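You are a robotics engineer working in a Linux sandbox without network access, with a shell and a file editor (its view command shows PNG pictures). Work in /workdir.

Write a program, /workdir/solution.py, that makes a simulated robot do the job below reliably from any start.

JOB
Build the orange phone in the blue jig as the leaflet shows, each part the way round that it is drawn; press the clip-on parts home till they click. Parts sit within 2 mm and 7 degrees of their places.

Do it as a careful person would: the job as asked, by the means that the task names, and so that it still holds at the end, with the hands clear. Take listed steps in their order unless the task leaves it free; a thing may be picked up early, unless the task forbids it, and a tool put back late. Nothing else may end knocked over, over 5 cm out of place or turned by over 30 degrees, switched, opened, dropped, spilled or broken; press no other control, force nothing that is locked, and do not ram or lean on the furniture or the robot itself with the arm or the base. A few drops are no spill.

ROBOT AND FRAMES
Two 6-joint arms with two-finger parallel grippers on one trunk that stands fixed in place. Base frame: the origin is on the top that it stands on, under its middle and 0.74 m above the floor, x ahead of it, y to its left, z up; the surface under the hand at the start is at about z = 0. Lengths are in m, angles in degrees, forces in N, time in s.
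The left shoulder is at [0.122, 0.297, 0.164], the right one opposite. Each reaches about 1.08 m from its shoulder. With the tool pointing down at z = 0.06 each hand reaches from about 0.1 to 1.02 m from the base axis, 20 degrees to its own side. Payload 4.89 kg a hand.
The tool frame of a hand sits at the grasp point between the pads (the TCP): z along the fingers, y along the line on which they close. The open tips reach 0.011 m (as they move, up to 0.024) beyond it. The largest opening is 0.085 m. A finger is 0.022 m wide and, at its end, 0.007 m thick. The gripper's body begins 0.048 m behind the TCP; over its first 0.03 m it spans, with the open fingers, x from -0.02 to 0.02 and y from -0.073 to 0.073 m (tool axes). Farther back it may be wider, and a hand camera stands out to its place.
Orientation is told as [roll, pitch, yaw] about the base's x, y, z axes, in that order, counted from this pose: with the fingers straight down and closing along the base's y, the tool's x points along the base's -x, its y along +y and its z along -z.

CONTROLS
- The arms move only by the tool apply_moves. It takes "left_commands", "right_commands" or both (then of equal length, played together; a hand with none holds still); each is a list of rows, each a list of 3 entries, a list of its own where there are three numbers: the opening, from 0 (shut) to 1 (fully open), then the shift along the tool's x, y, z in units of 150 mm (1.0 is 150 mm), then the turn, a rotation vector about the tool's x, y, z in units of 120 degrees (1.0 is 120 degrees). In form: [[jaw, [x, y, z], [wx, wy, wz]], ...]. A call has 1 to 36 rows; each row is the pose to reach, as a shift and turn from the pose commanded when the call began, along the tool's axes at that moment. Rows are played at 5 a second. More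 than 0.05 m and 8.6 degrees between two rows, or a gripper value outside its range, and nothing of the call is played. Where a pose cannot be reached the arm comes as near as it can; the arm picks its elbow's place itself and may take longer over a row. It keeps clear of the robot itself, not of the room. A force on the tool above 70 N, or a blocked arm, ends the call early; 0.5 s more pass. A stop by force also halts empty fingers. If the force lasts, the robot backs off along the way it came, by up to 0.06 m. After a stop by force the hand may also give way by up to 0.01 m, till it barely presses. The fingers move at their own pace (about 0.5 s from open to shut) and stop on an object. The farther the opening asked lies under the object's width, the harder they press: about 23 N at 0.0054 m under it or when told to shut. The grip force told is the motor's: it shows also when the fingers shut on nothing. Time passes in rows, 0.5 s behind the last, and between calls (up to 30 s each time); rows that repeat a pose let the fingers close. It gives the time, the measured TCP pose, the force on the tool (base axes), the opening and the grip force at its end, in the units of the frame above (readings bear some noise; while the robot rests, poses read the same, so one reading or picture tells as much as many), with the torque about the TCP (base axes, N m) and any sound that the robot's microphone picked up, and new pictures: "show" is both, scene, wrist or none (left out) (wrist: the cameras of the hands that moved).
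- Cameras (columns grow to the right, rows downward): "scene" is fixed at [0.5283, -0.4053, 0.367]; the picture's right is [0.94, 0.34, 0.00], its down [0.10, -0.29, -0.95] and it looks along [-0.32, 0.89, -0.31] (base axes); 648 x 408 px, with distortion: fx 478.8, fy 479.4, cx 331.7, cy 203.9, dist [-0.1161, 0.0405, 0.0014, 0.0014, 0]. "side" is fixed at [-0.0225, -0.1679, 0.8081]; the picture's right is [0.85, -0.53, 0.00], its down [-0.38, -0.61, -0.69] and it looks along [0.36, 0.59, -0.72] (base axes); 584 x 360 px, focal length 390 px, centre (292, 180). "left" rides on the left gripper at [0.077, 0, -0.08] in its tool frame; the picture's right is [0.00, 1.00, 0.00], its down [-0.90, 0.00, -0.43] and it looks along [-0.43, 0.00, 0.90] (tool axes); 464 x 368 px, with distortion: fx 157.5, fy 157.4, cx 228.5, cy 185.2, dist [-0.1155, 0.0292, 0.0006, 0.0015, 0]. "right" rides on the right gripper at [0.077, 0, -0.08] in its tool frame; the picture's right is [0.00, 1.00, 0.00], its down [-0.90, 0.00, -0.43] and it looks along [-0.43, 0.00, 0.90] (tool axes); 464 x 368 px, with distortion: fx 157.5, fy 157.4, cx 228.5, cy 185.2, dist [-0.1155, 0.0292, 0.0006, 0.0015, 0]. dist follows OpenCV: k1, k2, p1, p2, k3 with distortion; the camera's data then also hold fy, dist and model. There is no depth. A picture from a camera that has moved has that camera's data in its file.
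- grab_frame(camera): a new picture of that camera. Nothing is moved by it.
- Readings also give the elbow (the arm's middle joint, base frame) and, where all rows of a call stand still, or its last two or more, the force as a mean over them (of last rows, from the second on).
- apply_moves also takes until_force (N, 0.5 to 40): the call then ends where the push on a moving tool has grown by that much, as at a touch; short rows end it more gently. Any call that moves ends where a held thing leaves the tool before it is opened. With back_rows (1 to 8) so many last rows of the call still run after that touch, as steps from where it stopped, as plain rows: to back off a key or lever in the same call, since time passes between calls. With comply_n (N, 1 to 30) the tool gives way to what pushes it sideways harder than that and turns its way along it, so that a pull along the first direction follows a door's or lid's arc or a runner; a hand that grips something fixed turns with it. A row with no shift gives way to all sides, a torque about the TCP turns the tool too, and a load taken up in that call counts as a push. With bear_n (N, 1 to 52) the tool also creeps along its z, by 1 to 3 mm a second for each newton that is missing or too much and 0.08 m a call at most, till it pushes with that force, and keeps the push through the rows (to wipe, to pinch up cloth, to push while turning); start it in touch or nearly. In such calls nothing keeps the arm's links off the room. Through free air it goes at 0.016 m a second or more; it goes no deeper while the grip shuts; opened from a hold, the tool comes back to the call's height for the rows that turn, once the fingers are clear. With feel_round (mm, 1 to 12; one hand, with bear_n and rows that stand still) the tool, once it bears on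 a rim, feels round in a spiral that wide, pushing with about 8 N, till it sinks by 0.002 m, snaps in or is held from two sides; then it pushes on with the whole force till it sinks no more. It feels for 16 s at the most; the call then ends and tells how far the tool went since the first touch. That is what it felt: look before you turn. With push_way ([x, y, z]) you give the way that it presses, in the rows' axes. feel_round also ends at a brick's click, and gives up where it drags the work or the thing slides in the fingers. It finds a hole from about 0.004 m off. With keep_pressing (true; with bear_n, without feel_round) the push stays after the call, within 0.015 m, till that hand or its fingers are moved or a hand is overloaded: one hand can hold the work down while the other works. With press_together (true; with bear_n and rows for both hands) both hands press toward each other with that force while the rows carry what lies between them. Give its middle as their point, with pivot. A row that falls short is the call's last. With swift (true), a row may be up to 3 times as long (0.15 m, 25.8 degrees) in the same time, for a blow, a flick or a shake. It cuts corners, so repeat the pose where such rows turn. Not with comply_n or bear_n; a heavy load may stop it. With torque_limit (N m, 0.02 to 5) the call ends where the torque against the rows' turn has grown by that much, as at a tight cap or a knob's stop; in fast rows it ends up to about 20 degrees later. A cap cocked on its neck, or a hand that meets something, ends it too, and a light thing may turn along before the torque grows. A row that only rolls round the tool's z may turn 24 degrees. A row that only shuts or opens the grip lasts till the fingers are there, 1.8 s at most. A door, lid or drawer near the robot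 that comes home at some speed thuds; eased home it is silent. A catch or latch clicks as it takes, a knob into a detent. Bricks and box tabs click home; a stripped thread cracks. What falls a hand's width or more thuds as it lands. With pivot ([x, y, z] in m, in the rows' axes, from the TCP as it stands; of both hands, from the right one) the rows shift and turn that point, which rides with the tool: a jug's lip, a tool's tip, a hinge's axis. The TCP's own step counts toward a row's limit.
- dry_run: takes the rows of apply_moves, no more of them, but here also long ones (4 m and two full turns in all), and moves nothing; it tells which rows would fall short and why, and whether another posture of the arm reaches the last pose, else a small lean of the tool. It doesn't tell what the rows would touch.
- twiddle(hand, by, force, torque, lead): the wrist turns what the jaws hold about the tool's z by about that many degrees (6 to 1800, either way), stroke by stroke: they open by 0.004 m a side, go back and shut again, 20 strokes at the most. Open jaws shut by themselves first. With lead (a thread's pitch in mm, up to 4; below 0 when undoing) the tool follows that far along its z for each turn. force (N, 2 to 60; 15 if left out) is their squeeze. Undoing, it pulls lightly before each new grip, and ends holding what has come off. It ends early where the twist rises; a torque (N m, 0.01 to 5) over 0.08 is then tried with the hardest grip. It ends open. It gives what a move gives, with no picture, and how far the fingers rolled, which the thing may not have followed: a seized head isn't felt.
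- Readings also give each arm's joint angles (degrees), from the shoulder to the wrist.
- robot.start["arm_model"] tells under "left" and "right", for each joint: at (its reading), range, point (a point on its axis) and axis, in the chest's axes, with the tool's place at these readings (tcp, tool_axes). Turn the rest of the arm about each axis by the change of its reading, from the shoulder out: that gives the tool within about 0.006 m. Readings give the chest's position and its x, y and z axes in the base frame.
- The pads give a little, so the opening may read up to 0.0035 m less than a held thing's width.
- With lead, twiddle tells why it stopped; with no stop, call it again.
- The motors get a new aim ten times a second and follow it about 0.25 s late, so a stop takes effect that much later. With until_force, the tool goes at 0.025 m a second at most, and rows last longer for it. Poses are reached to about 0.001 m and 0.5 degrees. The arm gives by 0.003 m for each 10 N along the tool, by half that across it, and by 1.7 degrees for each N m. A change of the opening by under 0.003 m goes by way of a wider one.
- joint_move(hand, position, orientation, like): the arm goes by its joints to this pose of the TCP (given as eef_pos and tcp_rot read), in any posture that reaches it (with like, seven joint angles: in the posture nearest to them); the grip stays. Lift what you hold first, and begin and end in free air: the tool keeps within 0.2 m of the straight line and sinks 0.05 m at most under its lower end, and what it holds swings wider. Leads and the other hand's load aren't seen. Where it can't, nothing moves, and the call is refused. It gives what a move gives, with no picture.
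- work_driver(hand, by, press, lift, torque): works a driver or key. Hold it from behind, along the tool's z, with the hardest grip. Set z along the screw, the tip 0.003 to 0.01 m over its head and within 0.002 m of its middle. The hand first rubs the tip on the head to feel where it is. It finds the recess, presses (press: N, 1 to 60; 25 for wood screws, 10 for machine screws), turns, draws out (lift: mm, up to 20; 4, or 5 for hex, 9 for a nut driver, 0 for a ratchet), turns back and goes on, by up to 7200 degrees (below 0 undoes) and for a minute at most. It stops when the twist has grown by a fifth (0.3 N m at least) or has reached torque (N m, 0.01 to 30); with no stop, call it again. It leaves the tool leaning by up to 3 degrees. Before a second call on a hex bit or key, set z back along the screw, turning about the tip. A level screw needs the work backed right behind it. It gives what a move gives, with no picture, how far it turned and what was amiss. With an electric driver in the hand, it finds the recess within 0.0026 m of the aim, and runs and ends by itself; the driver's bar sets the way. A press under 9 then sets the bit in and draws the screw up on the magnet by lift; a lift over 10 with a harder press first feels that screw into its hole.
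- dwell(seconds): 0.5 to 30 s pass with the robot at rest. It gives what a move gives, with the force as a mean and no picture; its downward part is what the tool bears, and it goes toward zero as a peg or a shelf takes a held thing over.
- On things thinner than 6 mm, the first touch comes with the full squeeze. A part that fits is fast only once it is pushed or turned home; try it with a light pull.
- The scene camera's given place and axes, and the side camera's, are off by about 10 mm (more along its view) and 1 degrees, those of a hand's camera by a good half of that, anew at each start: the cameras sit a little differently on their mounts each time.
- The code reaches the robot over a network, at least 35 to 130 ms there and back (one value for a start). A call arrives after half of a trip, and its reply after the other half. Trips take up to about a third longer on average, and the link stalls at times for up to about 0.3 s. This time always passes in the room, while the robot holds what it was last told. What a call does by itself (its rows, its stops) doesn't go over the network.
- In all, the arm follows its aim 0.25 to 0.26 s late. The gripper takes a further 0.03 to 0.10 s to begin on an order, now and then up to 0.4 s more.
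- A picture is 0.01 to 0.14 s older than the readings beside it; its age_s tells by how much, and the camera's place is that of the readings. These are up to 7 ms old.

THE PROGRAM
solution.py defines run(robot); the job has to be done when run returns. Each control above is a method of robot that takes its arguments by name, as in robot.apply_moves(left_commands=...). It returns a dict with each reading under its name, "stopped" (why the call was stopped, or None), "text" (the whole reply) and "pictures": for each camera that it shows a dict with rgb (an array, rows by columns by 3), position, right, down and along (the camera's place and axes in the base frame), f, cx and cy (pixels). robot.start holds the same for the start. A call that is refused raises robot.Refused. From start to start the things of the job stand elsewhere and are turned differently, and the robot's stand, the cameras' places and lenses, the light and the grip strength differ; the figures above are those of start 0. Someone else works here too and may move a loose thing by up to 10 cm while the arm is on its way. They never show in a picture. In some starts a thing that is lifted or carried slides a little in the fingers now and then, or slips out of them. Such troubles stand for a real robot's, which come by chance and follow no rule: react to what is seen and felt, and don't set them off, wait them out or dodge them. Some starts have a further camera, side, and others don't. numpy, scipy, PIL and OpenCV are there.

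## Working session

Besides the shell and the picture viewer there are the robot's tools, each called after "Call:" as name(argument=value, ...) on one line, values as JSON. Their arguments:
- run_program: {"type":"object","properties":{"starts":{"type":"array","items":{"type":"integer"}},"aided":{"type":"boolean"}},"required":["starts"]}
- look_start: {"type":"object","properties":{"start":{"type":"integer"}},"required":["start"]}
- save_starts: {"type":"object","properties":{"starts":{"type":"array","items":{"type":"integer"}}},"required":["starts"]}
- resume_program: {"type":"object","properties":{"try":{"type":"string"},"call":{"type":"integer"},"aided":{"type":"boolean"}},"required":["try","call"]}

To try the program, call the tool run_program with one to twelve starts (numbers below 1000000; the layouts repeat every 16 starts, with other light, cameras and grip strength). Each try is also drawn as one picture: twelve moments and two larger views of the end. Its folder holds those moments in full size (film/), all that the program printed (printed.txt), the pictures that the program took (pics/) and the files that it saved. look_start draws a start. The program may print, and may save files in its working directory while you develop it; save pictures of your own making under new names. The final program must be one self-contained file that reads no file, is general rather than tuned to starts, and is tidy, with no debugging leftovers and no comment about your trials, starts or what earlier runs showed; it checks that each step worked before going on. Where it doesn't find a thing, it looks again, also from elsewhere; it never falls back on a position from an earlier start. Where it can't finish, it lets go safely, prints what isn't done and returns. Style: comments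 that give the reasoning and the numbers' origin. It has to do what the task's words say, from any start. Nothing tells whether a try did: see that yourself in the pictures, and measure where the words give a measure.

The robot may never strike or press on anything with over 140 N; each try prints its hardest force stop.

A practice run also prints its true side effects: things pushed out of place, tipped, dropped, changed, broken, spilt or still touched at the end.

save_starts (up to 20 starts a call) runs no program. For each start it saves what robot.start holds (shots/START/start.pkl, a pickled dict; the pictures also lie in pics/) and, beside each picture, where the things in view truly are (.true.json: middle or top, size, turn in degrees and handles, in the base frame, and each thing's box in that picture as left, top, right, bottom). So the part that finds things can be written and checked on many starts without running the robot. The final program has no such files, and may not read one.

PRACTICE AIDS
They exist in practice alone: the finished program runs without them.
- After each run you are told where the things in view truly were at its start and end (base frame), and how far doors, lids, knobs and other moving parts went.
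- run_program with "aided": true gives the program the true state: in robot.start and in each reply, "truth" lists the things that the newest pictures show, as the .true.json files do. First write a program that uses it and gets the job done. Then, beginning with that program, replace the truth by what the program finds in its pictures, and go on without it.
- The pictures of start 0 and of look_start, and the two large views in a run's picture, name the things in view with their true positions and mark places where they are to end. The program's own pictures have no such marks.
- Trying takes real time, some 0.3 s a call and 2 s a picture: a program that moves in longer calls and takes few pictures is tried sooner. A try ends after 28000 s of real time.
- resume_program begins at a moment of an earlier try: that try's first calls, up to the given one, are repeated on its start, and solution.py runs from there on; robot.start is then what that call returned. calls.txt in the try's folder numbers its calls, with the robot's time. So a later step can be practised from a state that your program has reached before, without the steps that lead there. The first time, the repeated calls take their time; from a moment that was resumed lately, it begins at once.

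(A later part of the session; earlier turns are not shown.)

```bash
cd /workdir; sed -n 278,328p src/80_work.py; cat src/70_find.py
```

```text
        if makeshift:
            plan.grip = grip = copy(grip)
            grip.width = hand.opening
        confirm(hand, grip)
        start = hand.tool if grip.by_feel else down
        stopped = hand.rows([start.shifted(height * MM * out) for height in (1.5, 4, 4, 4, 4)])
        print(f"  lift {hand.force}")  #D
        # No part weighs 1 N; a tray or the phone that came along would pull with 2 N or more.
        if hand.force[2] < -1.8:
            hand.rows([start])
            raise Trouble("it does not come up by itself")
        self.held, corners = held, np.abs(plan.stance.shape.points).max(0)
        hand.load = [[*held(corners * [i, j, 0]), 0.005] for i, j in CORNERS]
        if stopped or hand.rise(0.019, out):
            raise Trouble("it is lost on the way up")
        self.check_hold(plan)
        self.misses = 0
        if makeshift and not plan.ferry:
            raise Trouble("it is not held as planned")

    def drag(self, plan):
        """Draws a part that the fingers do not get round into the open, with the shut tips on its top."""
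        hand, options = plan.hand, []
        top, outline = plan.pose(plan.stance.presses.mean(0)), plan.stance.shape.points @ plan.pose.R.T
        for heading, turn in product(range(0, 360, 30), (90, -90)):
            way, across, _ = turn_z(heading).T
            ahead = Frame(plan.pose.p + (np.max(outline @ way) + DRAG / 2 + 2 * MM) * way, turn_z(heading))
            cost = 10 * taken_up(self.planner.view, ahead, (15, int(np.ptp(outline @ across) / 2 / MM) + 6), 2 * MM, False)
            # Only the fingers' rear end stands on the part, so that they keep off what lies behind it.
            tool = nip_frame(top + 0.008 * way, heading + turn, 0, 0.0)
            cost += awkwardness(hand, [tool, tool.shifted(DRAG * way)], 0.0).max() + abs(wrap(tool.yaw - hand.tool.yaw)) / 900
            options.append((cost + sum(way @ earlier > 0.8 for earlier in self.dragged), tool, way))
        _, tool, way = min(options, key=lambda option: option[0])
        self.dragged.append(way)
        hand.jaw, self.misses = 0.0, 0
        hand.travel(tool.shifted(0.018 * UP), [tool])
        hand.lower(tool.shifted(0.005 * UP))
        hand.bear(2, 22)
        print(f"  drag {way} {(hand.tool.p - tool.p) / MM} {hand.force}")  #D
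        if hand.tool.p[2] > tool.p[2] + 2.5 * MM:
            raise Trouble("the fingers land on something higher")
        start = hand.aim
        hand.rows([start.shifted(step * way) for step in np.linspace(0, DRAG, 13)], bear_n=2)
        print(f"  dragged {(hand.tool.p - tool.p) / MM} {hand.force}")  #D
        hand.rise(0.02)

    def check_hold(self, plan):
        """Makes sure that the part is still between the pads and has not slid along them."""
        hand = plan.hand
        view = hand.look()
        confirm(hand, plan.grip)


# ----------------------------------------------------------------------------------------------
# Finding the jig and the parts
# ----------------------------------------------------------------------------------------------
CLOSE = 0.135                   # the nearest view that keeps the fingertips 0.04 m over the bench
DOUBTFUL, SURE = 0.3, 0.62      # a look-alike explains up to half of a close view, the right part more
TRAY_TOP, PEDESTAL_TOP = 5.8 * MM, 12.8 * MM        # over the bench, by touch


class Sighting:
    """A part as views show it. stance is the part itself if it lies face up, else one of its tumbled."""

    def __init__(self, stance, pose, compared=(), view=None):
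        self.stance, self.pose, self.compared, self.view = stance, pose, compared, view

    @property
    def agreed(self):
        return np.mean([c.explained for c in self.compared] or [1.0])

    @cached_property
    def merit(self):
        return (self.agreed + np.mean([c.likeness for c in self.compared])) / 2

    @property
    def lead(self):
        """Where to look for it again: its point and its yaw, as a search gives them."""
        return np.array([*self.pose.p[:2], SEARCH_LEVEL]), self.pose.yaw


def measure(views, stance, point, yaw, levels):
    """The sighting of a part that the first view shows at this point with about this yaw.

    Pictures tell a small part's height only to a few mm, so it is put on one of the levels (height,
    head start) that it can lie on, unless it clearly fits better askew or higher up.
    """
    shape, eye = stance.shape, views[0].camera.p
    turn, softs = "Z" * bool(stance.symmetry), SOFTS if stance.long else SOFTS[1:]
    tries = []
    for foot, head_start in levels:
        top = eye + (point - eye) * (eye[2] - foot - shape.level) / (eye[2] - point[2])
        for flip in (0, 180) if stance.symmetry == 360 else (0,):
            seen = Sighting(stance, *fit(views, shape, Frame(top - shape.level * UP, turn_z(yaw + flip)), "xy" + turn, softs))
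            tries.append((seen.merit + head_start, seen))
    _, seen = max(tries, key=lambda entry: entry[0])
    level = seen.pose
    loose = Sighting(stance, *fit(views, shape, level, "xyz" + turn, softs))
    if loose.merit > seen.merit + 0.08 and loose.pose.p[2] > level.p[2] + 1.5 * MM:
        seen = loose
    # A long part may lie with one end or side on the edge of a tray, on the jig or on another part.
    for index, (x, y) in enumerate([(0, 0), (12, 0), (-12, 0), (0, 10), (0, -10)] * stance.long):
        if not index or DOUBTFUL / 2 < seen.agreed < SURE:
            guess = level @ Frame([0, 0, 0.004 * bool(index)], turn_by([x, y, 0]))
            loose = Sighting(stance, *fit(views, shape, guess, "xyzXYZ", softs))
            if loose.merit > seen.merit + 0.03 and (loose.pose.tilt > 1.5 or loose.pose.p[2] > level.p[2] + 1.5 * MM):
                seen = loose
    return seen


def lacks_lenses(views, seen):
    """Whether a part that has lenses shows none. Their blue tint is 0.15 or more, that of black about 0."""
    blues = [np.percentile(tint(view.plan(seen.pose @ Frame(top.mean(0)), (7, 7), MM)[0])[..., 1], 80)
             for top, _, colour in seen.stance.shape.solids if colour == "lens" for view in views]
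    return max(blues, default=1) < 0.07


def covers(shape, centre, yaw, point, margin=3 * MM):
    """Whether the point lies on a shape with this centre and yaw, or within the margin round it."""
    return bool(np.all(np.abs((point - centre) @ turn_z(yaw))[:2] < np.abs(shape.points[:, :2]).max(0) + margin))


def taken_up(view, patch, size, step, on_bench):
    """The share of a patch of ground that is seen to bear something or, if it is to be bench, to be a tray."""
    image, valid = view.plan(patch, size, step)
    strange = strangeness((image @ COLOUR_AXES).transpose(2, 0, 1)) > 35 ** 2
    return np.mean(valid & (strange | on_bench & (tint(image)[..., 0] > -0.17)))


def jig_marks(view, jig):
    """How clearly the red arrow and the white lettering lie where they do on a jig with this pose.

    Either may have a part on it. The camera may still sit 0.01 m off, hence the wide windows.
    """
    image, _ = view.plan(jig.shifted(JIG.level * UP), (200, 128), MM)
    arrow = np.percentile(tint(image[:24, 52:76])[..., 0], 95)
    across = np.log(image[55:145, :32, 0] + 4).mean(0)
    lettering = np.max(across[6:-6] - np.maximum(across[:-12], across[12:]))
    return max(arrow, 0) + max(lettering, 0)


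class Finder:
    """Knows the bench from the hand cameras' pictures."""

    def __init__(self, rig):
        self.rig = rig
        self.overview = [hand.take_in(rig.reply["pictures"][side]) for side, hand in rig.hands.items()]
        self.side_wall, self.back_wall, self.leaflet = survey_room(rig.room, self.overview, 0.018)
        self.jig, self.leads, self.known = None, {}, {}
        self.built, self.wanted, self.relief = [], list(PARTS), Relief([])
        self.upset = False      # whether anything has fallen, so that parts may lie any way up
        self.astray = False     # whether the next part lies where it fell, or where it did not go in
        self.record = None      # a view of the whole jig from before that part was fetched

    def tick_off(self, hand):
        """This hand has put the next part in the phone."""
        self.built.append(self.wanted.pop(0))
        self.relief, self.astray = Relief(self.built), False
        self.record = self.rig.look_at(self.jig.p, 0.2, hands=[hand]) or self.record
        self.rig.highest = max(self.rig.highest, JIG_PAD * MM + self.built[-1].place.p[2] + self.built[-1].shape.height)

    def survey(self, spacing=0.19, shift=0.0):
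        """Views of the whole bench, from the side wall to 1.1 m from it; beyond that lies another job."""
        columns = self.side_wall - np.arange(0.13 + shift, 1.1, spacing)
        rows = np.arange(0.15 + shift / 2, self.back_wall - 0.05, spacing)
        views = []
        for point in [np.array([x, y, 0]) for i, y in enumerate(columns) for x in rows[::(-1) ** i]]:
            x, y, _ = self.leaflet.inverse()(point)
            if x < 0 or abs(y) > 0.21:
                views.append(self.rig.look_at(point, 1.25 * spacing))
        return [view for view in views if view]

    def hits(self, views, shape, symmetry):
        """Where the views show something like the shape, the likeliest first: (score, point, yaw)."""
        found = []
        for view in views:
            for score, point, yaw in search(view, shape, symmetry, 4):
                # Slanted views show the sides too, which the search does not draw.
                score -= 0.15 * (np.linalg.norm((point - view.camera.p)[:2]) / view.camera.p[2]) ** 2
                if score > 0.1 and self.side_wall - point[1] < 1.15 and not self.rig.room.hides(view.camera.p, point):
                    found.append((score, point, yaw))
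        found.sort(key=lambda hit: -hit[0])
        return [hit for i, hit in enumerate(found) if all(np.linalg.norm(hit[1] - other[1]) > 0.02 for other in found[:i])]

    def sort_out(self, views):
        """For each part still wanted, the places to look for it. A place goes first to the part most like it;
        large parts have a head start, since a mark on one can look like a small part."""
        stances = [(stance, part) for part in self.wanted for stance in self.stances(part)[:None if part is self.wanted[0] else 1]]
        hits = [(hit, part) for stance, part in stances for hit in self.hits(views, stance.shape, stance.symmetry)
                if not covers(FRAME, self.jig.p, self.jig.yaw, hit[1])]
        taken, leads = {}, {part: [] for part in self.wanted}
        for (score, point, yaw), part in sorted(hits, key=lambda entry: -entry[0][0] - 6 * entry[1].shape.reach):
            if part not in taken and not any(covers(other.shape, *place, point) for other, place in taken.items()):
                taken[part] = (point, yaw)
                leads[part].insert(0, (point, yaw))
            elif score > 0.18:
                leads[part].append((point, yaw))
        return leads

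    def start(self):
        """Finds the jig, then each hand measures the bench's height, its camera's mount and the jig's place."""
        for shift in (0.0, 0.09):
            self.overview += self.survey(shift=shift)
            for _, point, _ in self.hits(self.overview, JIG, 360)[:2]:
                if self.jig_near(point):
                    for hand in self.rig.hands.values():
                        self.touch_pad(hand)
                        self.calibrate(hand)
                    self.side_wall, self.back_wall, self.leaflet = survey_room(self.rig.room, self.overview, 0.01)
                    self.leads = self.sort_out(self.overview[2:])
                    return
        raise Trouble("the jig is not to be seen")

    def jig_near(self, point):
        """Whether a closer view shows the jig near this point, and which way round it lies."""
        view = self.rig.look_at(point, 0.2)
        for score, point, yaw in self.hits([view], JIG, 360)[:1] if view else []:
            ends = [Frame([*point[:2], 0], turn_z(yaw + turn)) for turn in (0, 180)]
            marks = [jig_marks(view, end) for end in ends]
            print(f"  jig {score:.2f} ends", np.round(marks, 2))  #D
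            if score > 0.35 and abs(marks[0] - marks[1]) > 0.3:
                self.jig = ends[int(np.argmax(marks))]
        return self.jig is not None

    def touch_pad(self, hand):
        """The bench's height as this arm reads it, by a light touch on the jig's pad."""
        hand.jaw = 0.0
        tools = [self.jig @ nip_frame([x, 0, JIG_PAD * MM + 0.008], closing, 0, 0.0)
                 for x in (0, 0.04, -0.04) for closing in (0, 90, 180, 270)]
        tools = [tool for tool, gap in zip(tools, hand.room_for(tools)) if gap > MARGIN]
        for tool in sorted(tools, key=lambda tool: abs(wrap(tool.yaw - hand.tool.yaw)))[:3]:
            try:
                hand.travel(tool.shifted(0.02 * UP))
                hand.look()
                hand.go(tool)
            except Trouble as trouble:
                print(f"  touching elsewhere: {trouble}")
                continue
            hand.bear(2, 20)
            hand.bear(3, 4)
            bench = hand.tool.p[2] - fingertip(0) - JIG_PAD * MM
            print(f"  {hand.side} touch {bench / MM:.2f} {hand.force}")  #D
            hand.rise(0.02)
            if abs(bench) < 3 * MM:     # the robot stands on the bench, so anything else was not the pad
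                hand.bench = bench
                return

    def calibrate(self, hand):
        """Turning the hand between views of the jig tells the camera's offset from the jig's."""
        views = []
        for distances in ((0.15, 0.19), (0.21, 0.17)):
            for index, roll in enumerate((-150, -90, -30, 30, 90, 150)):
                yaw = SIDE[hand.side] * (posture(hand.side, [tool_frame(self.jig.p, 0)])[2][0] + roll)
                point = self.jig([(-0.04, 0.04, 0)[index % 3], 0, 0.01])
                view = self.rig.look_at(point, distances[index % 2], yaw=yaw, hands=[hand])
                views += [view] if view else []
            if len(views) >= 3:
                pose, explained = calibrate(views, JIG, Frame([*self.jig.p[:2], hand.bench], self.jig.R))
                print(f"  {hand.side} mount", (hand.mount.error.p / MM).round(2), turn_of(hand.mount.error.R).round(2), (pose.p / MM).round(2), round(pose.yaw, 2), np.round(explained, 2))  #D
                if np.median(explained) > 0.4:      # a good fit explains about 0.6
                    self.jig, self.record = pose, views[-1]
                    hand.phone, hand.mount.known = pose.shifted(JIG_PAD * MM * UP), True
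                    return
                hand.mount.error = Frame()
        print(f"  the {hand.side} hand gets no good views of the jig, and is left out")

    def stances(self, part):
        return [part] + part.tumbled * self.upset

    def whereabouts(self, part, last_seen):
        """Places to look for a part, ever more widely: (point, yaw). Places known to hold another are left out."""
        def open_leads(leads):
            others = [other for other in self.wanted if other is not part]
            return (lead for lead in leads if not any(
                covers(other.shape, *self.known[other], lead[0]) for other in others if other in self.known))

        leads = [last_seen] if last_seen else []
        leads += open_leads(([self.known[part]] if part in self.known else []) + self.leads[part][:4])
        if last_seen and self.on_jig(last_seen[0], 0.04):
            yield from self.newcomers(part)
        yield from open_leads(lead for lead in leads[:1 if last_seen else 2] if not (last_seen and self.on_jig(lead[0])))
        if leads:
            # It may have been moved by 0.1 m. The fingers hide one side, so the hand turns and looks again.
            views = [self.rig.look_at(leads[0][0], 0.21)]
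            if views[0]:
                views.append(self.rig.look_at(leads[0][0], 0.21, yaw=views[0].tool.yaw, hands=[self.rig.hands[views[0].side]]))
            yield from open_leads(self.sort_out([view for view in views if view])[part][:2])
        yield from open_leads(leads[1 if last_seen else 2:])
        for spacing, shift in ((0.19, 0.09), (0.14, 0.0)):
            self.overview = self.survey(spacing, shift)
            self.leads = self.sort_out(self.overview)
            yield from open_leads(self.leads[part][:4])

    def newcomers(self, part):
        """Leads to what has fallen on the jig. Among the phone's own parts a search would go wrong, but a
        second picture from the place of the record shows what is new."""
        hand, size = self.rig.hands[self.record.side], np.array([211, 125])
        hand.jaw, patch = min(self.record.opening, FULL_OPENING), hand.phone.shifted(0.008 * UP)
        try:
            hand.travel(self.record.tool)
        except Trouble as trouble:
            print(f"  {trouble}")
            return
        (before, shown), (after, shows) = [view.plan(patch, size, MM) for view in (self.record, hand.look())]
        change = blur(np.log((after + 20) / (before + 20)), 1.0) * (shown & shows)[..., None]
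        change = np.linalg.norm((change - blur(change, 15 + part.shape.reach / MM)) @ COLOUR_AXES, axis=-1)
        change = blur(np.minimum(change, 0.4), 0.4 * part.shape.reach / MM)
        row, column = np.unravel_index(change.argmax(), size)
        print(f"  change {change.max():.2f} median {np.median(change):.2f} at {(patch([*([row, column] - size // 2) * MM, 0]) / MM).round()}")  #D
        if change.max() > 0.15:      # shadows and glints stay under this
            yield patch([*([row, column] - size // 2) * MM, 0]), 0.0

    def on_jig(self, point, margin=0.0):
        return covers(JIG, self.jig.p, self.jig.yaw, point, margin)

    def at_level(self, point):
        """The point, at about the height of the face of a part that lies there."""
        if not self.on_jig(point):
            return np.array([*point[:2], SEARCH_LEVEL])
        ground = np.median(self.relief.under(self.jig.inverse()(point), 0.008))
        return np.array([*point[:2], self.jig.p[2] + JIG_PAD * MM + ground + 0.005])

    def levels(self, hand, stance, point):
        """The heights at which a part's foot can be at this point, each with its head start in the choice."""
        if self.on_jig(point):
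            heights = self.relief.under(hand.phone.inverse()(point), 0.6 * stance.shape.reach)
            heights = {*np.round(np.percentile(heights, (25, 60, 90), method="nearest"), 3)}
            return [(hand.phone.p[2] + height, 0) for height in heights]
        # Taken too high, a part is only missed; taken too low, the pads hold its pedestal and lift the tray.
        return [(hand.bench, 0), (hand.bench + TRAY_TOP, 0), (hand.bench + PEDESTAL_TOP - stance.shape.sag, 0.05)]

    def match(self, hand, views, stance, point, within):
        """The sightings of a part with this stance, if two close views show something like it near the point."""
        found = []
        for pair in (views, views[::-1]):
            for score, place, yaw in search(pair[0], stance.shape, stance.symmetry, 1, point, within, self.on_jig(point)):
                # The sheen on a large part, or things under its ends, spoil the score but not the fit.
                if score > (0.03 if stance.long else 0.22) and all(seen.agreed < SURE for seen in found):
                    if not self.rig.room.hides(pair[0].camera.p, place):
                        found.append(measure(pair, stance, place, yaw, self.levels(hand, stance, place)))
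        return sorted((seen for seen in found if min(seen.agreed, seen.merit) > DOUBTFUL), key=lambda seen: -seen.agreed)[:1]

    def stands(self, hand, seen):
        """Whether the part is seen on a pedestal."""
        return abs(seen.pose.p[2] - hand.bench - PEDESTAL_TOP + seen.stance.shape.sag) < 0.2 * MM

    def recognise(self, hand, views, part, point):
        """The sighting of the part in two close views of this point, or None."""
        # What slips from the fingers lands up to 0.035 m from them.
        within = 0.004 + 0.5 * part.shape.reach if self.on_jig(point) else 0.045 if self.astray else 0.025
        found = self.match(hand, views, part, point, within)
        if not any(self.stands(hand, seen) and seen.agreed > 0.45 for seen in found):
            for stance in self.stances(part)[1:]:
                found += [seen for seen in self.match(hand, views, stance, point, within) if seen.merit > 0.45]
        print(f"  {hand.side} seen", *[f"[{self.stances(part).index(s.stance)}: {(s.pose.p / MM).round(1)} {s.pose.yaw:.0f} tilt {s.pose.tilt:.1f} {s.agreed:.2f} {s.merit:.2f}]" for s in found])  #D
        # A face with faint marks looks like a back; most things land face up.
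        rivals = []
        for seen in sorted(found, key=lambda seen: -seen.merit - (seen.stance is part) * (0.03 - 0.1 * lacks_lenses(views, seen))):
            built = not part.long and any(np.linalg.norm(hand.phone(other.place.p) - seen.pose.p) < 3 * MM for other in self.built)
            rivals += [] if self.on_jig(seen.pose.p) else self.rivals(hand, views, part, seen)
            if not built and not any(covers(other.shape, *self.known[other], seen.pose.p) for other in rivals):
                seen.view = views[0]
                return seen
        return None

    def rivals(self, hand, views, part, seen):
        """The other part, if any, that explains a sighting better: a look-alike, or a larger one with such a mark."""
        for other in self.wanted:
            larger = other.long and not part.long and not self.stands(hand, seen)
            if other is not part and (larger or seen.agreed < SURE or seen.stance is not part):
                for rival in self.match(hand, views, other, self.at_level(seen.pose.p), max(0.025, other.shape.reach)):
                    if rival.agreed > min(seen.agreed, 0.5 if larger else 1) and covers(other.shape, *rival.lead, seen.pose.p):
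                        print(f"  that is the {other.name} {rival.agreed:.2f} {rival.merit:.2f}")  #D
                        self.known[other] = rival.lead
                        return [other]
        return []

    def inspect(self, hand, part, point):
        """Looks for the part near this point, from above and from the side."""
        distance, point = CLOSE + 0.4 * part.shape.reach, self.at_level(point)
        above = self.rig.look_at(point, distance, hands=[hand])
        if not above:
            raise Trouble(f"the {hand.side} hand gets no view of {point.round(3)}")
        # A second view from 30 degrees to the side gives the height, and is free of the metals' glare.
        ray = unit(above.camera.p - point)
        aside = above.tool.R[:, 1] * (-1 if ray @ above.tool.R[:, 1] > 0 else 1)
        views = [above, self.rig.look_at(point, distance, unit(ray + 0.58 * aside), hands=[hand]) or above]
        return self.recognise(hand, views, part, point)

    def bare_spots(self, hand, radius):
        """Places with nothing but bench within this radius, as a fresh view confirms; near the jig first."""
        step, size, middle = 0.005, (121, 161), Frame([0.4, self.jig.p[1], hand.bench])
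        green, seen = bench_maps(self.overview, middle, size, step)
        room = step * cv2.distanceTransform(np.pad(green > 0.7 * seen, 1).astype(np.uint8), cv2.DIST_L2, 3)[1:-1, 1:-1]
        spots = [middle([*(cell - np.array(size) // 2) * step, 0]) for cell in np.argwhere(room > radius)]
        # An upright tool has the most freedom from 0.33 m off both shoulders on.
        spots.sort(key=lambda spot: np.linalg.norm(spot - self.jig.p) + 5 * sum(
            max(0, 0.33 - np.linalg.norm(spot[:2] - SHOULDER[:2] * [1, side])) for side in BOTH))
        for _ in range(4):
            view = spots and self.rig.look_at(spots[0], CLOSE + radius, hands=[hand])
            if view:
                if hand.load:
                    view.hide([ball[:3] + ball[3] * np.array(way) for ball in hand.load for way in product(BOTH, repeat=3)])
                if taken_up(view, Frame(spots[0]), (25, 25), radius / 15, True) < 0.03:
                    yield spots[0]
            spots = [spot for spot in spots if np.linalg.norm(spot - spots[0]) > 0.06]
```

```bash
cd /workdir; cat src/00_head.py src/10_view.py src/20_room.py src/60_grips.py
```

```text
"""Builds the orange phone in the blue jig, part by part in the leaflet's order.

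The hand cameras find the bench, the jig and each part by drawing its shape and comparing that with
their pictures. Whichever hand has the better reach takes the part, lets it down by feel, looks at it
in its place and presses it home. Lengths are in m and angles in degrees, unless a comment says otherwise.
"""
from copy import copy
from functools import cache, cached_property
from itertools import islice, product

import cv2
import numpy as np
from scipy.fft import irfft2, rfft2
from scipy.spatial.transform import Rotation

MM = 0.001
BOTH = (1, -1)
UP = np.array([0, 0, 1.0])


class Trouble(Exception):
    """A step did not work out; the message says what was seen or felt."""


def wrap(angle, period=360.0):
    """The angle (degrees) brought into -period/2 .. period/2."""
    return (angle + period / 2) % period - period / 2


def turn_z(angle):
    c, s = np.cos(np.radians(angle)), np.sin(np.radians(angle))
    return np.array([[c, -s, 0], [s, c, 0], [0, 0, 1.0]])


def turn_by(vector):
    """Rotation matrix of a rotation vector in degrees."""
    return cv2.Rodrigues(np.radians(np.asarray(vector, float)))[0]


def turn_of(matrix):
    """Rotation vector in degrees of a rotation matrix."""
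    return Rotation.from_matrix(matrix).as_rotvec(degrees=True)


def yaw_of(matrix):
    return np.degrees(np.arctan2(matrix[1, 0], matrix[0, 0]))


def unit(vector):
    return vector / np.linalg.norm(vector, axis=-1, keepdims=True)


class Frame:
    """A rigid placement: origin p (m) and axes R (columns)."""

    def __init__(self, p=(0, 0, 0), R=None):
        self.p = np.array(p, float)
        self.R = np.eye(3) if R is None else np.array(R, float)

    def __matmul__(self, other):
        return Frame(self.p + self.R @ other.p, self.R @ other.R)

    def __call__(self, points):
        return np.asarray(points, float) @ self.R.T + self.p

    def inverse(self):
        return Frame(-self.R.T @ self.p, self.R.T)

    def shifted(self, by):
        return Frame(self.p + by, self.R)

    @property
    def yaw(self):
        return yaw_of(self.R)

    @property
    def tilt(self):
        return np.degrees(np.arccos(min(1.0, abs(self.R[2, 2]))))


# ----------------------------------------------------------------------------------------------
# Pictures
# ----------------------------------------------------------------------------------------------
BENCH = np.array([85, 120, 92], np.float32)       # all pictures are scaled so that the bench has this colour
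WHITE = np.array([1, 1.06, 0.94], np.float32)     # white and grey things then have this hue


def tint(image):
    """Colour without brightness: log of red and of blue over green."""
    logs = np.log(image + 4.0)
    return logs[..., ::2] - logs[..., 1:2]


def balanced(image):
    """The picture without its colour cast and exposure, judged by the green bench that shows in each."""
    pixels = cv2.resize(image, None, fx=0.25, fy=0.25, interpolation=cv2.INTER_AREA).reshape(-1, 3)
    red, blue = tint(pixels).T
    # The bench fills over a tenth of any view. Whatever the cast, it is 0.3 greener than grey things,
    # and paler than the green parts.
    green = -(red + blue) * ((np.abs(red - blue) < 0.55) & (red + blue > -0.7) & (pixels[:, 1] > 30))
    scaled = image * BENCH / np.median(pixels[green > np.percentile(green, 92) - 0.13], 0)
    # From about 200 on the sensor levels off, so glare loses the cast and would come out in the opposite hue.
    glare = np.clip((image.min(-1, keepdims=True) - 185) / 35, 0, 1)
    return scaled + glare * (scaled.mean(-1, keepdims=True) * WHITE - scaled)


class Mount:
    """Where a camera truly sits, relative to the place that its pictures state."""

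    def __init__(self):
        self.error = Frame()
        self.known = False


class View:
    """One picture of a hand's camera, with that camera, the tool and its opening."""

    def __init__(self, picture, mount, side, opening):
        self.image = balanced(np.asarray(picture["rgb"], np.float32))
        self.focal = np.array([picture["f"], picture.get("fy", picture["f"])])
        self.centre = np.array([picture["cx"], picture["cy"]])
        self.distortion = np.array(picture.get("dist", np.zeros(5)), float)
        u, _, vt = np.linalg.svd(np.array([picture["right"], picture["down"], picture["along"]]).T)
        self.stated = Frame(picture["position"], u @ vt)
        self.mount, self.side, self.opening = mount, side, opening
        self.tool = self.stated @ STATED_CAMERA.inverse()
        self._free = None

    @property
    def camera(self):
        return self.stated @ self.mount.error

    def project(self, points, camera=None):
        """Pixels of points in the base frame; far off the picture for points outside the lens's field."""
        camera = camera or self.camera
        local = (points - camera.p) @ camera.R
        x, y = np.moveaxis(local[..., :2] / np.maximum(local[..., 2:], 1e-4), -1, 0)
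        k1, k2, p1, p2, k3 = self.distortion
        r2 = np.minimum(x * x + y * y, 7.0)
        gain = 1 + r2 * (k1 + r2 * (k2 + r2 * k3))
        bent = np.stack([x * gain + 2 * p1 * x * y + p2 * (r2 + 2 * np.minimum(x * x, 7.0)),
                         y * gain + 2 * p2 * x * y + p1 * (r2 + 2 * np.minimum(y * y, 7.0))], -1)
        return np.clip(bent * self.focal + self.centre, -2000, 2000)

    @property
    def free(self):
        """1 where the picture shows the scene, 0 where the own gripper may hide it."""
        if self._free is None:
            self._free = np.ones(self.image.shape[:2], np.uint8)
            for corners in gripper_boxes(self.opening):
                self.hide(corners)
            if not self.mount.known:        # the camera may sit 0.01 m off, which is 12 pixels at the fingers
                self._free = cv2.erode(self._free, np.ones((27, 27), np.uint8))
        return self._free

    def hide(self, corners):
        """Leaves out what lies behind a convex body with these corners (tool axes)."""
        outline = cv2.convexHull(self.project(self.tool(corners)).astype(np.float32))
        cv2.fillConvexPoly(self.free, (16 * outline).round().astype(np.int32), 0, shift=4)

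    def plan(self, frame, size, step):
        """The picture as seen square-on to a frame's xy plane, and where it is valid.

        The result is centred on the frame; rows run along its x, columns along its y.
        """
        x, y = np.meshgrid(*[(np.arange(n) - (n - 1) / 2) * step for n in size], indexing="ij")
        pixels = self.project(frame(np.stack([x, y, 0 * x], -1))).astype(np.float32)
        image = cv2.remap(self.image, pixels, None, cv2.INTER_LINEAR, borderMode=cv2.BORDER_REPLICATE)
        return image, cv2.remap(self.free, pixels, None, cv2.INTER_NEAREST) > 0


# The hand camera as the task states it: its place on the tool, and its right, down and along.
STATED_CAMERA = Frame([0.077, 0, -0.08], np.array([[0, 1, 0], [-0.9025, 0, -0.4307], [-0.4307, 0, 0.9025]]).T)


def fingertip(opening):
    """How far the tips reach beyond the TCP: the linkage swings them on an arc (measured by touch)."""
    return np.interp(opening, [0, 0.01, 0.017, 0.026, 0.034, 0.043, 0.051, 0.061, 0.069, 0.085],
                     [0.0238, 0.0243, 0.0241, 0.0237, 0.0231, 0.0221, 0.0208, 0.0186, 0.0163, 0.011])


def gripper_boxes(opening):
    """Corners (tool axes) of convex pieces that cover the fingers, their linkage and the body."""
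    tip, pad = fingertip(opening), opening / 2
    pieces = [[(0.0115, pad, pad + 0.009, tip), (0.0115, pad, pad + 0.011, tip - 0.038)],
              [(0.009, pad + 0.004, pad + 0.016, tip - 0.004), (0.009, pad + 0.004, pad + 0.022, tip - 0.038)],
              [(0.015, pad + 0.001, pad + 0.03, tip - 0.034), (0.02, 0.004, 0.075, -0.06)]]
    boxes = [np.array([[sx * x, sy * y, z] for x, y0, y1, z in piece for y in (y0, y1) for sx in (1, -1)])
             for piece in pieces for sy in (1, -1)]
    return boxes + [np.array([[x, y, z] for x in (-0.02, 0.02) for y in (-0.04, 0.04) for z in (-0.048, -0.08)])]


# ----------------------------------------------------------------------------------------------
# The room: walls and the leaflet, from where the green bench top ends
# ----------------------------------------------------------------------------------------------
def bench_maps(views, frame, size, step):
    """Per cell of the bench plane: in how many views it is green, and in how many it shows at all."""
    green, seen = np.zeros(size, np.float32), np.zeros(size, np.float32)
    for view in views:
        image, valid = view.plan(frame, size, step)
        tints = tint(cv2.GaussianBlur(image, (0, 0), 0.7))
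        likely = valid & (tints[..., 0] < -0.15) & (tints[..., 1] < -0.03)
        if likely.sum() > 200:
            bench = np.median(tints[likely], 0)
            green += valid & (np.linalg.norm(tints - bench, axis=-1) < 0.42 * np.linalg.norm(bench))
            seen += valid
    return green, seen


def bench_end(bench, other):
    """The row of a map at which a wall stands, square to the robot: a long straight border with little
    bench beyond it. Some there may be, since the bench's light tints a wall green in places."""
    border = (bench[:-3] & other[3:]).sum(1)
    beyond = bench.sum() - np.cumsum(bench.sum(1))[:-3]
    return np.argmax(border - beyond / 30)


def survey_room(room, views, doubt):
    """Puts the side wall, the back wall and the leaflet into the room, each grown by doubt (m)."""
    step, size, middle = 0.004, (240, 560), np.array([0.42, 0.15, 0.0])
    green, seen = bench_maps(views, Frame(middle), size, step)
    x, y = [middle[i] + (np.arange(size[i]) - (size[i] - 1) / 2) * step for i in (0, 1)]
    bench = cv2.morphologyEx((green > 0).astype(np.uint8), cv2.MORPH_OPEN, np.ones((3, 3), np.uint8)) > 0
    other = ~bench & (seen > 0)
    side_wall, back_wall = y[bench_end(bench.T, other.T)], x[bench_end(bench, other)]
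    room.put("side wall", Frame([0, side_wall - doubt, 0]), [((0, -1, 0), (0, 0, 0))])
    room.put("back wall", Frame([back_wall - doubt, 0, 0]), [((-1, 0, 0), (0, 0, 0))])

    # The leaflet is an A3 sheet leaning back at 60 degrees on a foot 0.19 m deep. No view shows green
    # within that footprint, and some show green right round it.
    width, depth = 0.42, 0.19
    evidence = np.where(green > 0, 1.0, np.where(seen > 0, -1.0, 0.0)).astype(np.float32)
    u, v = np.meshgrid(np.arange(-12, 48) * step, np.arange(-66, 67) * step, indexing="ij")
    best = (-np.inf,)
    for yaw in np.arange(-10, 10.1, 0.5):
        a, b, _ = np.moveaxis(np.stack([u, v, 0 * u], -1) @ turn_z(yaw), -1, 0)
        outside = np.maximum(-a, abs(b) - width / 2)
        weights = np.where(outside < -0.016, -0.2, np.where(outside < 0.016, np.clip(outside / step, -1, 1), 0))
        scores = cv2.matchTemplate(evidence, (weights * (a < depth - 0.03)).astype(np.float32), cv2.TM_CCORR)
        scores[x[12:][:len(scores)] > back_wall - depth + 0.03] = -np.inf
        scores[x[12:][:len(scores)] < back_wall - depth - 0.12] = -np.inf
        scores[:, y[66:][:scores.shape[1]] > side_wall - width / 2] = -np.inf
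        scores[:, y[66:][:scores.shape[1]] < side_wall - 1.0] = -np.inf
        row, column = np.unravel_index(scores.argmax(), scores.shape)
        if scores[row, column] > best[0]:
            best = (scores[row, column], Frame([x[row + 12], y[column + 66], 0], turn_z(yaw)))
    leaflet = best[1]
    slope = [((-0.866, 0, 0.5), (-doubt, 0, 0)), ((0, 0, 1), (0, 0, 0.26 + doubt))]
    room.put("leaflet", leaflet, slope + [((0, s, 0), (0, s * (width / 2 + doubt), 0)) for s in (1, -1)])
    # Another job's leaflet stands farther right, over 0.5 m on.
    room.put("next leaflet", Frame(leaflet.p - [0.03, 0.65, 0]), slope + [((0, 1, 0), (0, 0, 0))])
    return side_wall, back_wall, leaflet




# ----------------------------------------------------------------------------------------------
# Where the fingers can go
# ----------------------------------------------------------------------------------------------
PLAY, RELEASE = 0.004, 0.0015       # between each open pad and the part: in the open, and among other parts
# Leaning about the closing line keeps the wrist off the bases, the mast and the walls.
LEANS = (0, 12, -12, 22, -22, 32, -32, 42, -42)
# With under 2 mm of a side between them, the tips ride over its top; from 3.6 mm on they hold well.
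DEPTHS = np.array([2.8, 3.6, 6]) * MM
SKIM = 0.6 * MM                     # the tips stay this far over what a part lies on


def nip_frame(point, closing, lean, opening):
    """The tool that closes along this direction (degrees), with the fingertips' lowest edge at the point.

    Upright, that is the middle of their ends; leaned, it is their lower corner.
    """
    return tool_frame(point, closing - 90, (0, lean, 0)) @ Frame([FINGER_HALF_WIDTH * np.sign(lean), 0, -fingertip(opening)])


@cache
def finger_points(opening, thickness):
    """Points (tool axes) on the ends and narrow faces of the fingers.

    The fingers are taken 0.8 mm larger all round, since the arm stops about that far from its aim.
    """
    edge = FINGER_HALF_WIDTH + 0.8 * MM
    x, back = np.array([(x, 0) for x in np.linspace(-edge, edge, 33)] + [(s * edge, z * MM) for s in BOTH for z in range(1, 12)]).T
    across = opening / 2 + np.linspace(0, thickness + 0.8 * MM, 14)
    return np.stack(np.broadcast_arrays(x, np.r_[across, -across][:, None], fingertip(opening) - back), -1).reshape(-1, 3)


class Relief:
    """Heights of the jig and of what is built in it, in the frame's axes."""

    STEP, SIZE = 0.25 * MM, np.array([900, 560])

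    def __init__(self, parts):
        self.heights = np.full(self.SIZE, -JIG_PAD * MM, np.float32)
        # The fingers may land on the frame and the boards, but should keep off the other parts: those count 0.8 mm higher.
        placed = [(JIG, Frame([0, 0, -JIG_PAD * MM]))]
        placed += [(part.shape, part.place.shifted((0 if part.thin else 0.8 * MM) * UP)) for part in parts]
        for top in sorted((pose(top) for shape, pose in placed for top, _, _ in shape.solids), key=lambda ring: ring[0, 2]):
            cv2.fillConvexPoly(self.heights, self.cells(top)[:, ::-1], float(top[0, 2]))

    def cells(self, points):
        return np.clip(points[:, :2] / self.STEP + self.SIZE / 2, 0, self.SIZE - 1).round().astype(np.int32)

    def under(self, point, radius):
        """The heights within a square round a point."""
        low, high = self.cells(np.array([point - radius, point + radius]))
        return self.heights[low[0]:high[0] + 1, low[1]:high[1] + 1]

    def headroom(self, points):
        return np.min(points[:, 2] - self.heights[tuple(self.cells(points).T)])


class Grip:
    """A way to hold a part: the fingertips' lowest edge is at a point of it, as nip_frame takes it.

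    tool and tips: the tool and the open fingertips' corners, in the part's axes. Grips of one kind differ
    only by some mm. spare: how much of its depth it can lose. by_feel: the tips have to be pressed on what
    is under them.
    """

    def __init__(self, point, closing, lean, width, kind, weakness, spare=MM, by_feel=False):
        self.tool, self.closing, self.lean, self.width = nip_frame(point, closing, lean, width), closing, lean, width
        self.tips = self.tool([[i * FINGER_HALF_WIDTH, j * (width / 2 + PLAY + FINGER_THICKNESS), fingertip(width)] for i, j in CORNERS])
        self.below_foot = point[2] < 0
        self.kind, self.weakness, self.spare, self.by_feel = (closing, lean, kind), weakness, spare, by_feel
        self.short, self.cost = 0.0, weakness

    def lack(self, relief, pose, play, thickness=FINGER_THICKNESS):
        """How far too low the fingers are for what is round the part at this pose (frame's axes)."""
        return max(0.0, -relief.headroom((pose @ self.tool)(finger_points(self.width, thickness + play))))


def all_grips(part, leans=LEANS):
    """The grips by a part's sides and by its handles."""
    found, depths = [], {*DEPTHS, np.clip(part.sides[2] - SKIM, DEPTHS[0], 9 * MM)}
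    square = part.shape is LINK_STRIP       # its two plugs lie at opposite ends of the pads
    for closing in (0, 90, 180, 270):
        width = part.sides[closing // 90 % 2]
        for lean in leans[:1 if square else None] if width < FULL_OPENING - 2 * PLAY else []:
            # The pads have to cover a small part's middle; the frame and the cover can be held off it.
            shifts = [0] if square else [0, 1.5, -1.5] if lean else [*range(-10, 11)]
            shifts += [-50, -39, -31, -20, 20, 31, 39, 50] if part.shape.reach > 0.06 else []
            # In a tight spot, the outer 6 mm of a part will do.
            outer = round(part.sides[1 - closing // 90 % 2] / MM / 2) + 5
            ends = [outer, -outer] if 10 < outer < 32 and not (lean or square) else []
            for along, depth in product(shifts + ends, depths):
                # Along the tool's x: the finger's middle, or its low corner 2.5 mm past the part's middle.
                point = turn_z(closing + 90) @ [(along - 2.5 * np.sign(lean)) * MM, 0, part.sides[2] - depth]
                weakness = 0.04 * (abs(along) + abs(lean)) + 0.4 * bool(lean) - (min(depth, DEPTHS[1]) + 0.15 * depth) / MM
                found.append(Grip(point, closing, lean, width, round(along / 11), weakness + 3 * (along in ends), depth - 2.4 * MM))
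    for (*point, width, closing), turn in product(part.handles, (0, 180)):
        found.append(Grip(np.array(point) * MM, closing + turn, 0, width * MM, tuple(point), 0.04 * np.hypot(*point[:2]), by_feel=True))
    return found


def seating_grips(part, built):
    """All grips, cheapest first by their cost for setting the part in after these others.

    short: how far above its seat the part still is when the fingers meet walls or neighbours.
    """
    grips, relief, neighbours = all_grips(part), Relief(built), Relief([other for other in built if not other.thin])
    for grip in grips:
        grip.short = grip.lack(relief, part.place, RELEASE)
    # Let go within the 2 mm of a pocket's walls, a part is guided to its seat; from higher up it tumbles.
    guided = max(2 * MM, min(grip.short for grip in grips if not grip.by_feel) + 1.5 * MM)
    for grip in grips:
        grip.cost += (0.6 * grip.short + 3 * max(0, grip.short - guided)) / MM
        # Held by one plug, the strip may be askew by 3 degrees, which is 3 mm at the other.
        grip.cost += 12 * (part.shape is LINK_STRIP and grip.closing % 180 > 0)
        # A finger that meets a neighbour only with its outer edge can wedge in beside it and lift the board
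        # out. Upright, it comes to rest on the pocket's wall first; a leaned one's corner may slip past that.
        for obstacles, outer, cost in [(relief, 2.8 * MM, 3)] + [(neighbours, 4.5 * MM, 7)] * bool(grip.lean):
            whole, inner = [grip.lack(obstacles, part.place, 0, FINGER_THICKNESS - less) for less in (0, outer)]
            grip.cost += cost * (whole > inner + 0.9 * MM)
    return sorted(grips, key=lambda grip: grip.cost)


def press_tools(part, spot, relief):
    """Tool frames (phone's axes) that put the shut fingertips on a spot of the seated part, clear of
    its neighbours, with a cost each."""
    points, found = finger_points(0.0, FINGER_THICKNESS), []
    for closing in (0, 90, 180, 270):
        for lean in LEANS[:-2]:
            options = []
            for x in (0,) if lean else (0, 3, -3, 6, -6, 9, -9):
                for y in (0, 2, -2, 4, -4):
                    tool = part.place @ nip_frame(spot + turn_z(closing + 90) @ [x * MM, y * MM, 0], closing, lean, 0.0)
                    short = max(0.0, -relief.headroom(tool(points)))
                    options.append((3 * short / MM + 0.05 * np.hypot(x, 2 * y) + 0.02 * abs(lean) + 0.3 * bool(lean), tool))
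            found.append(min(options, key=lambda option: option[0]))
    return found
```

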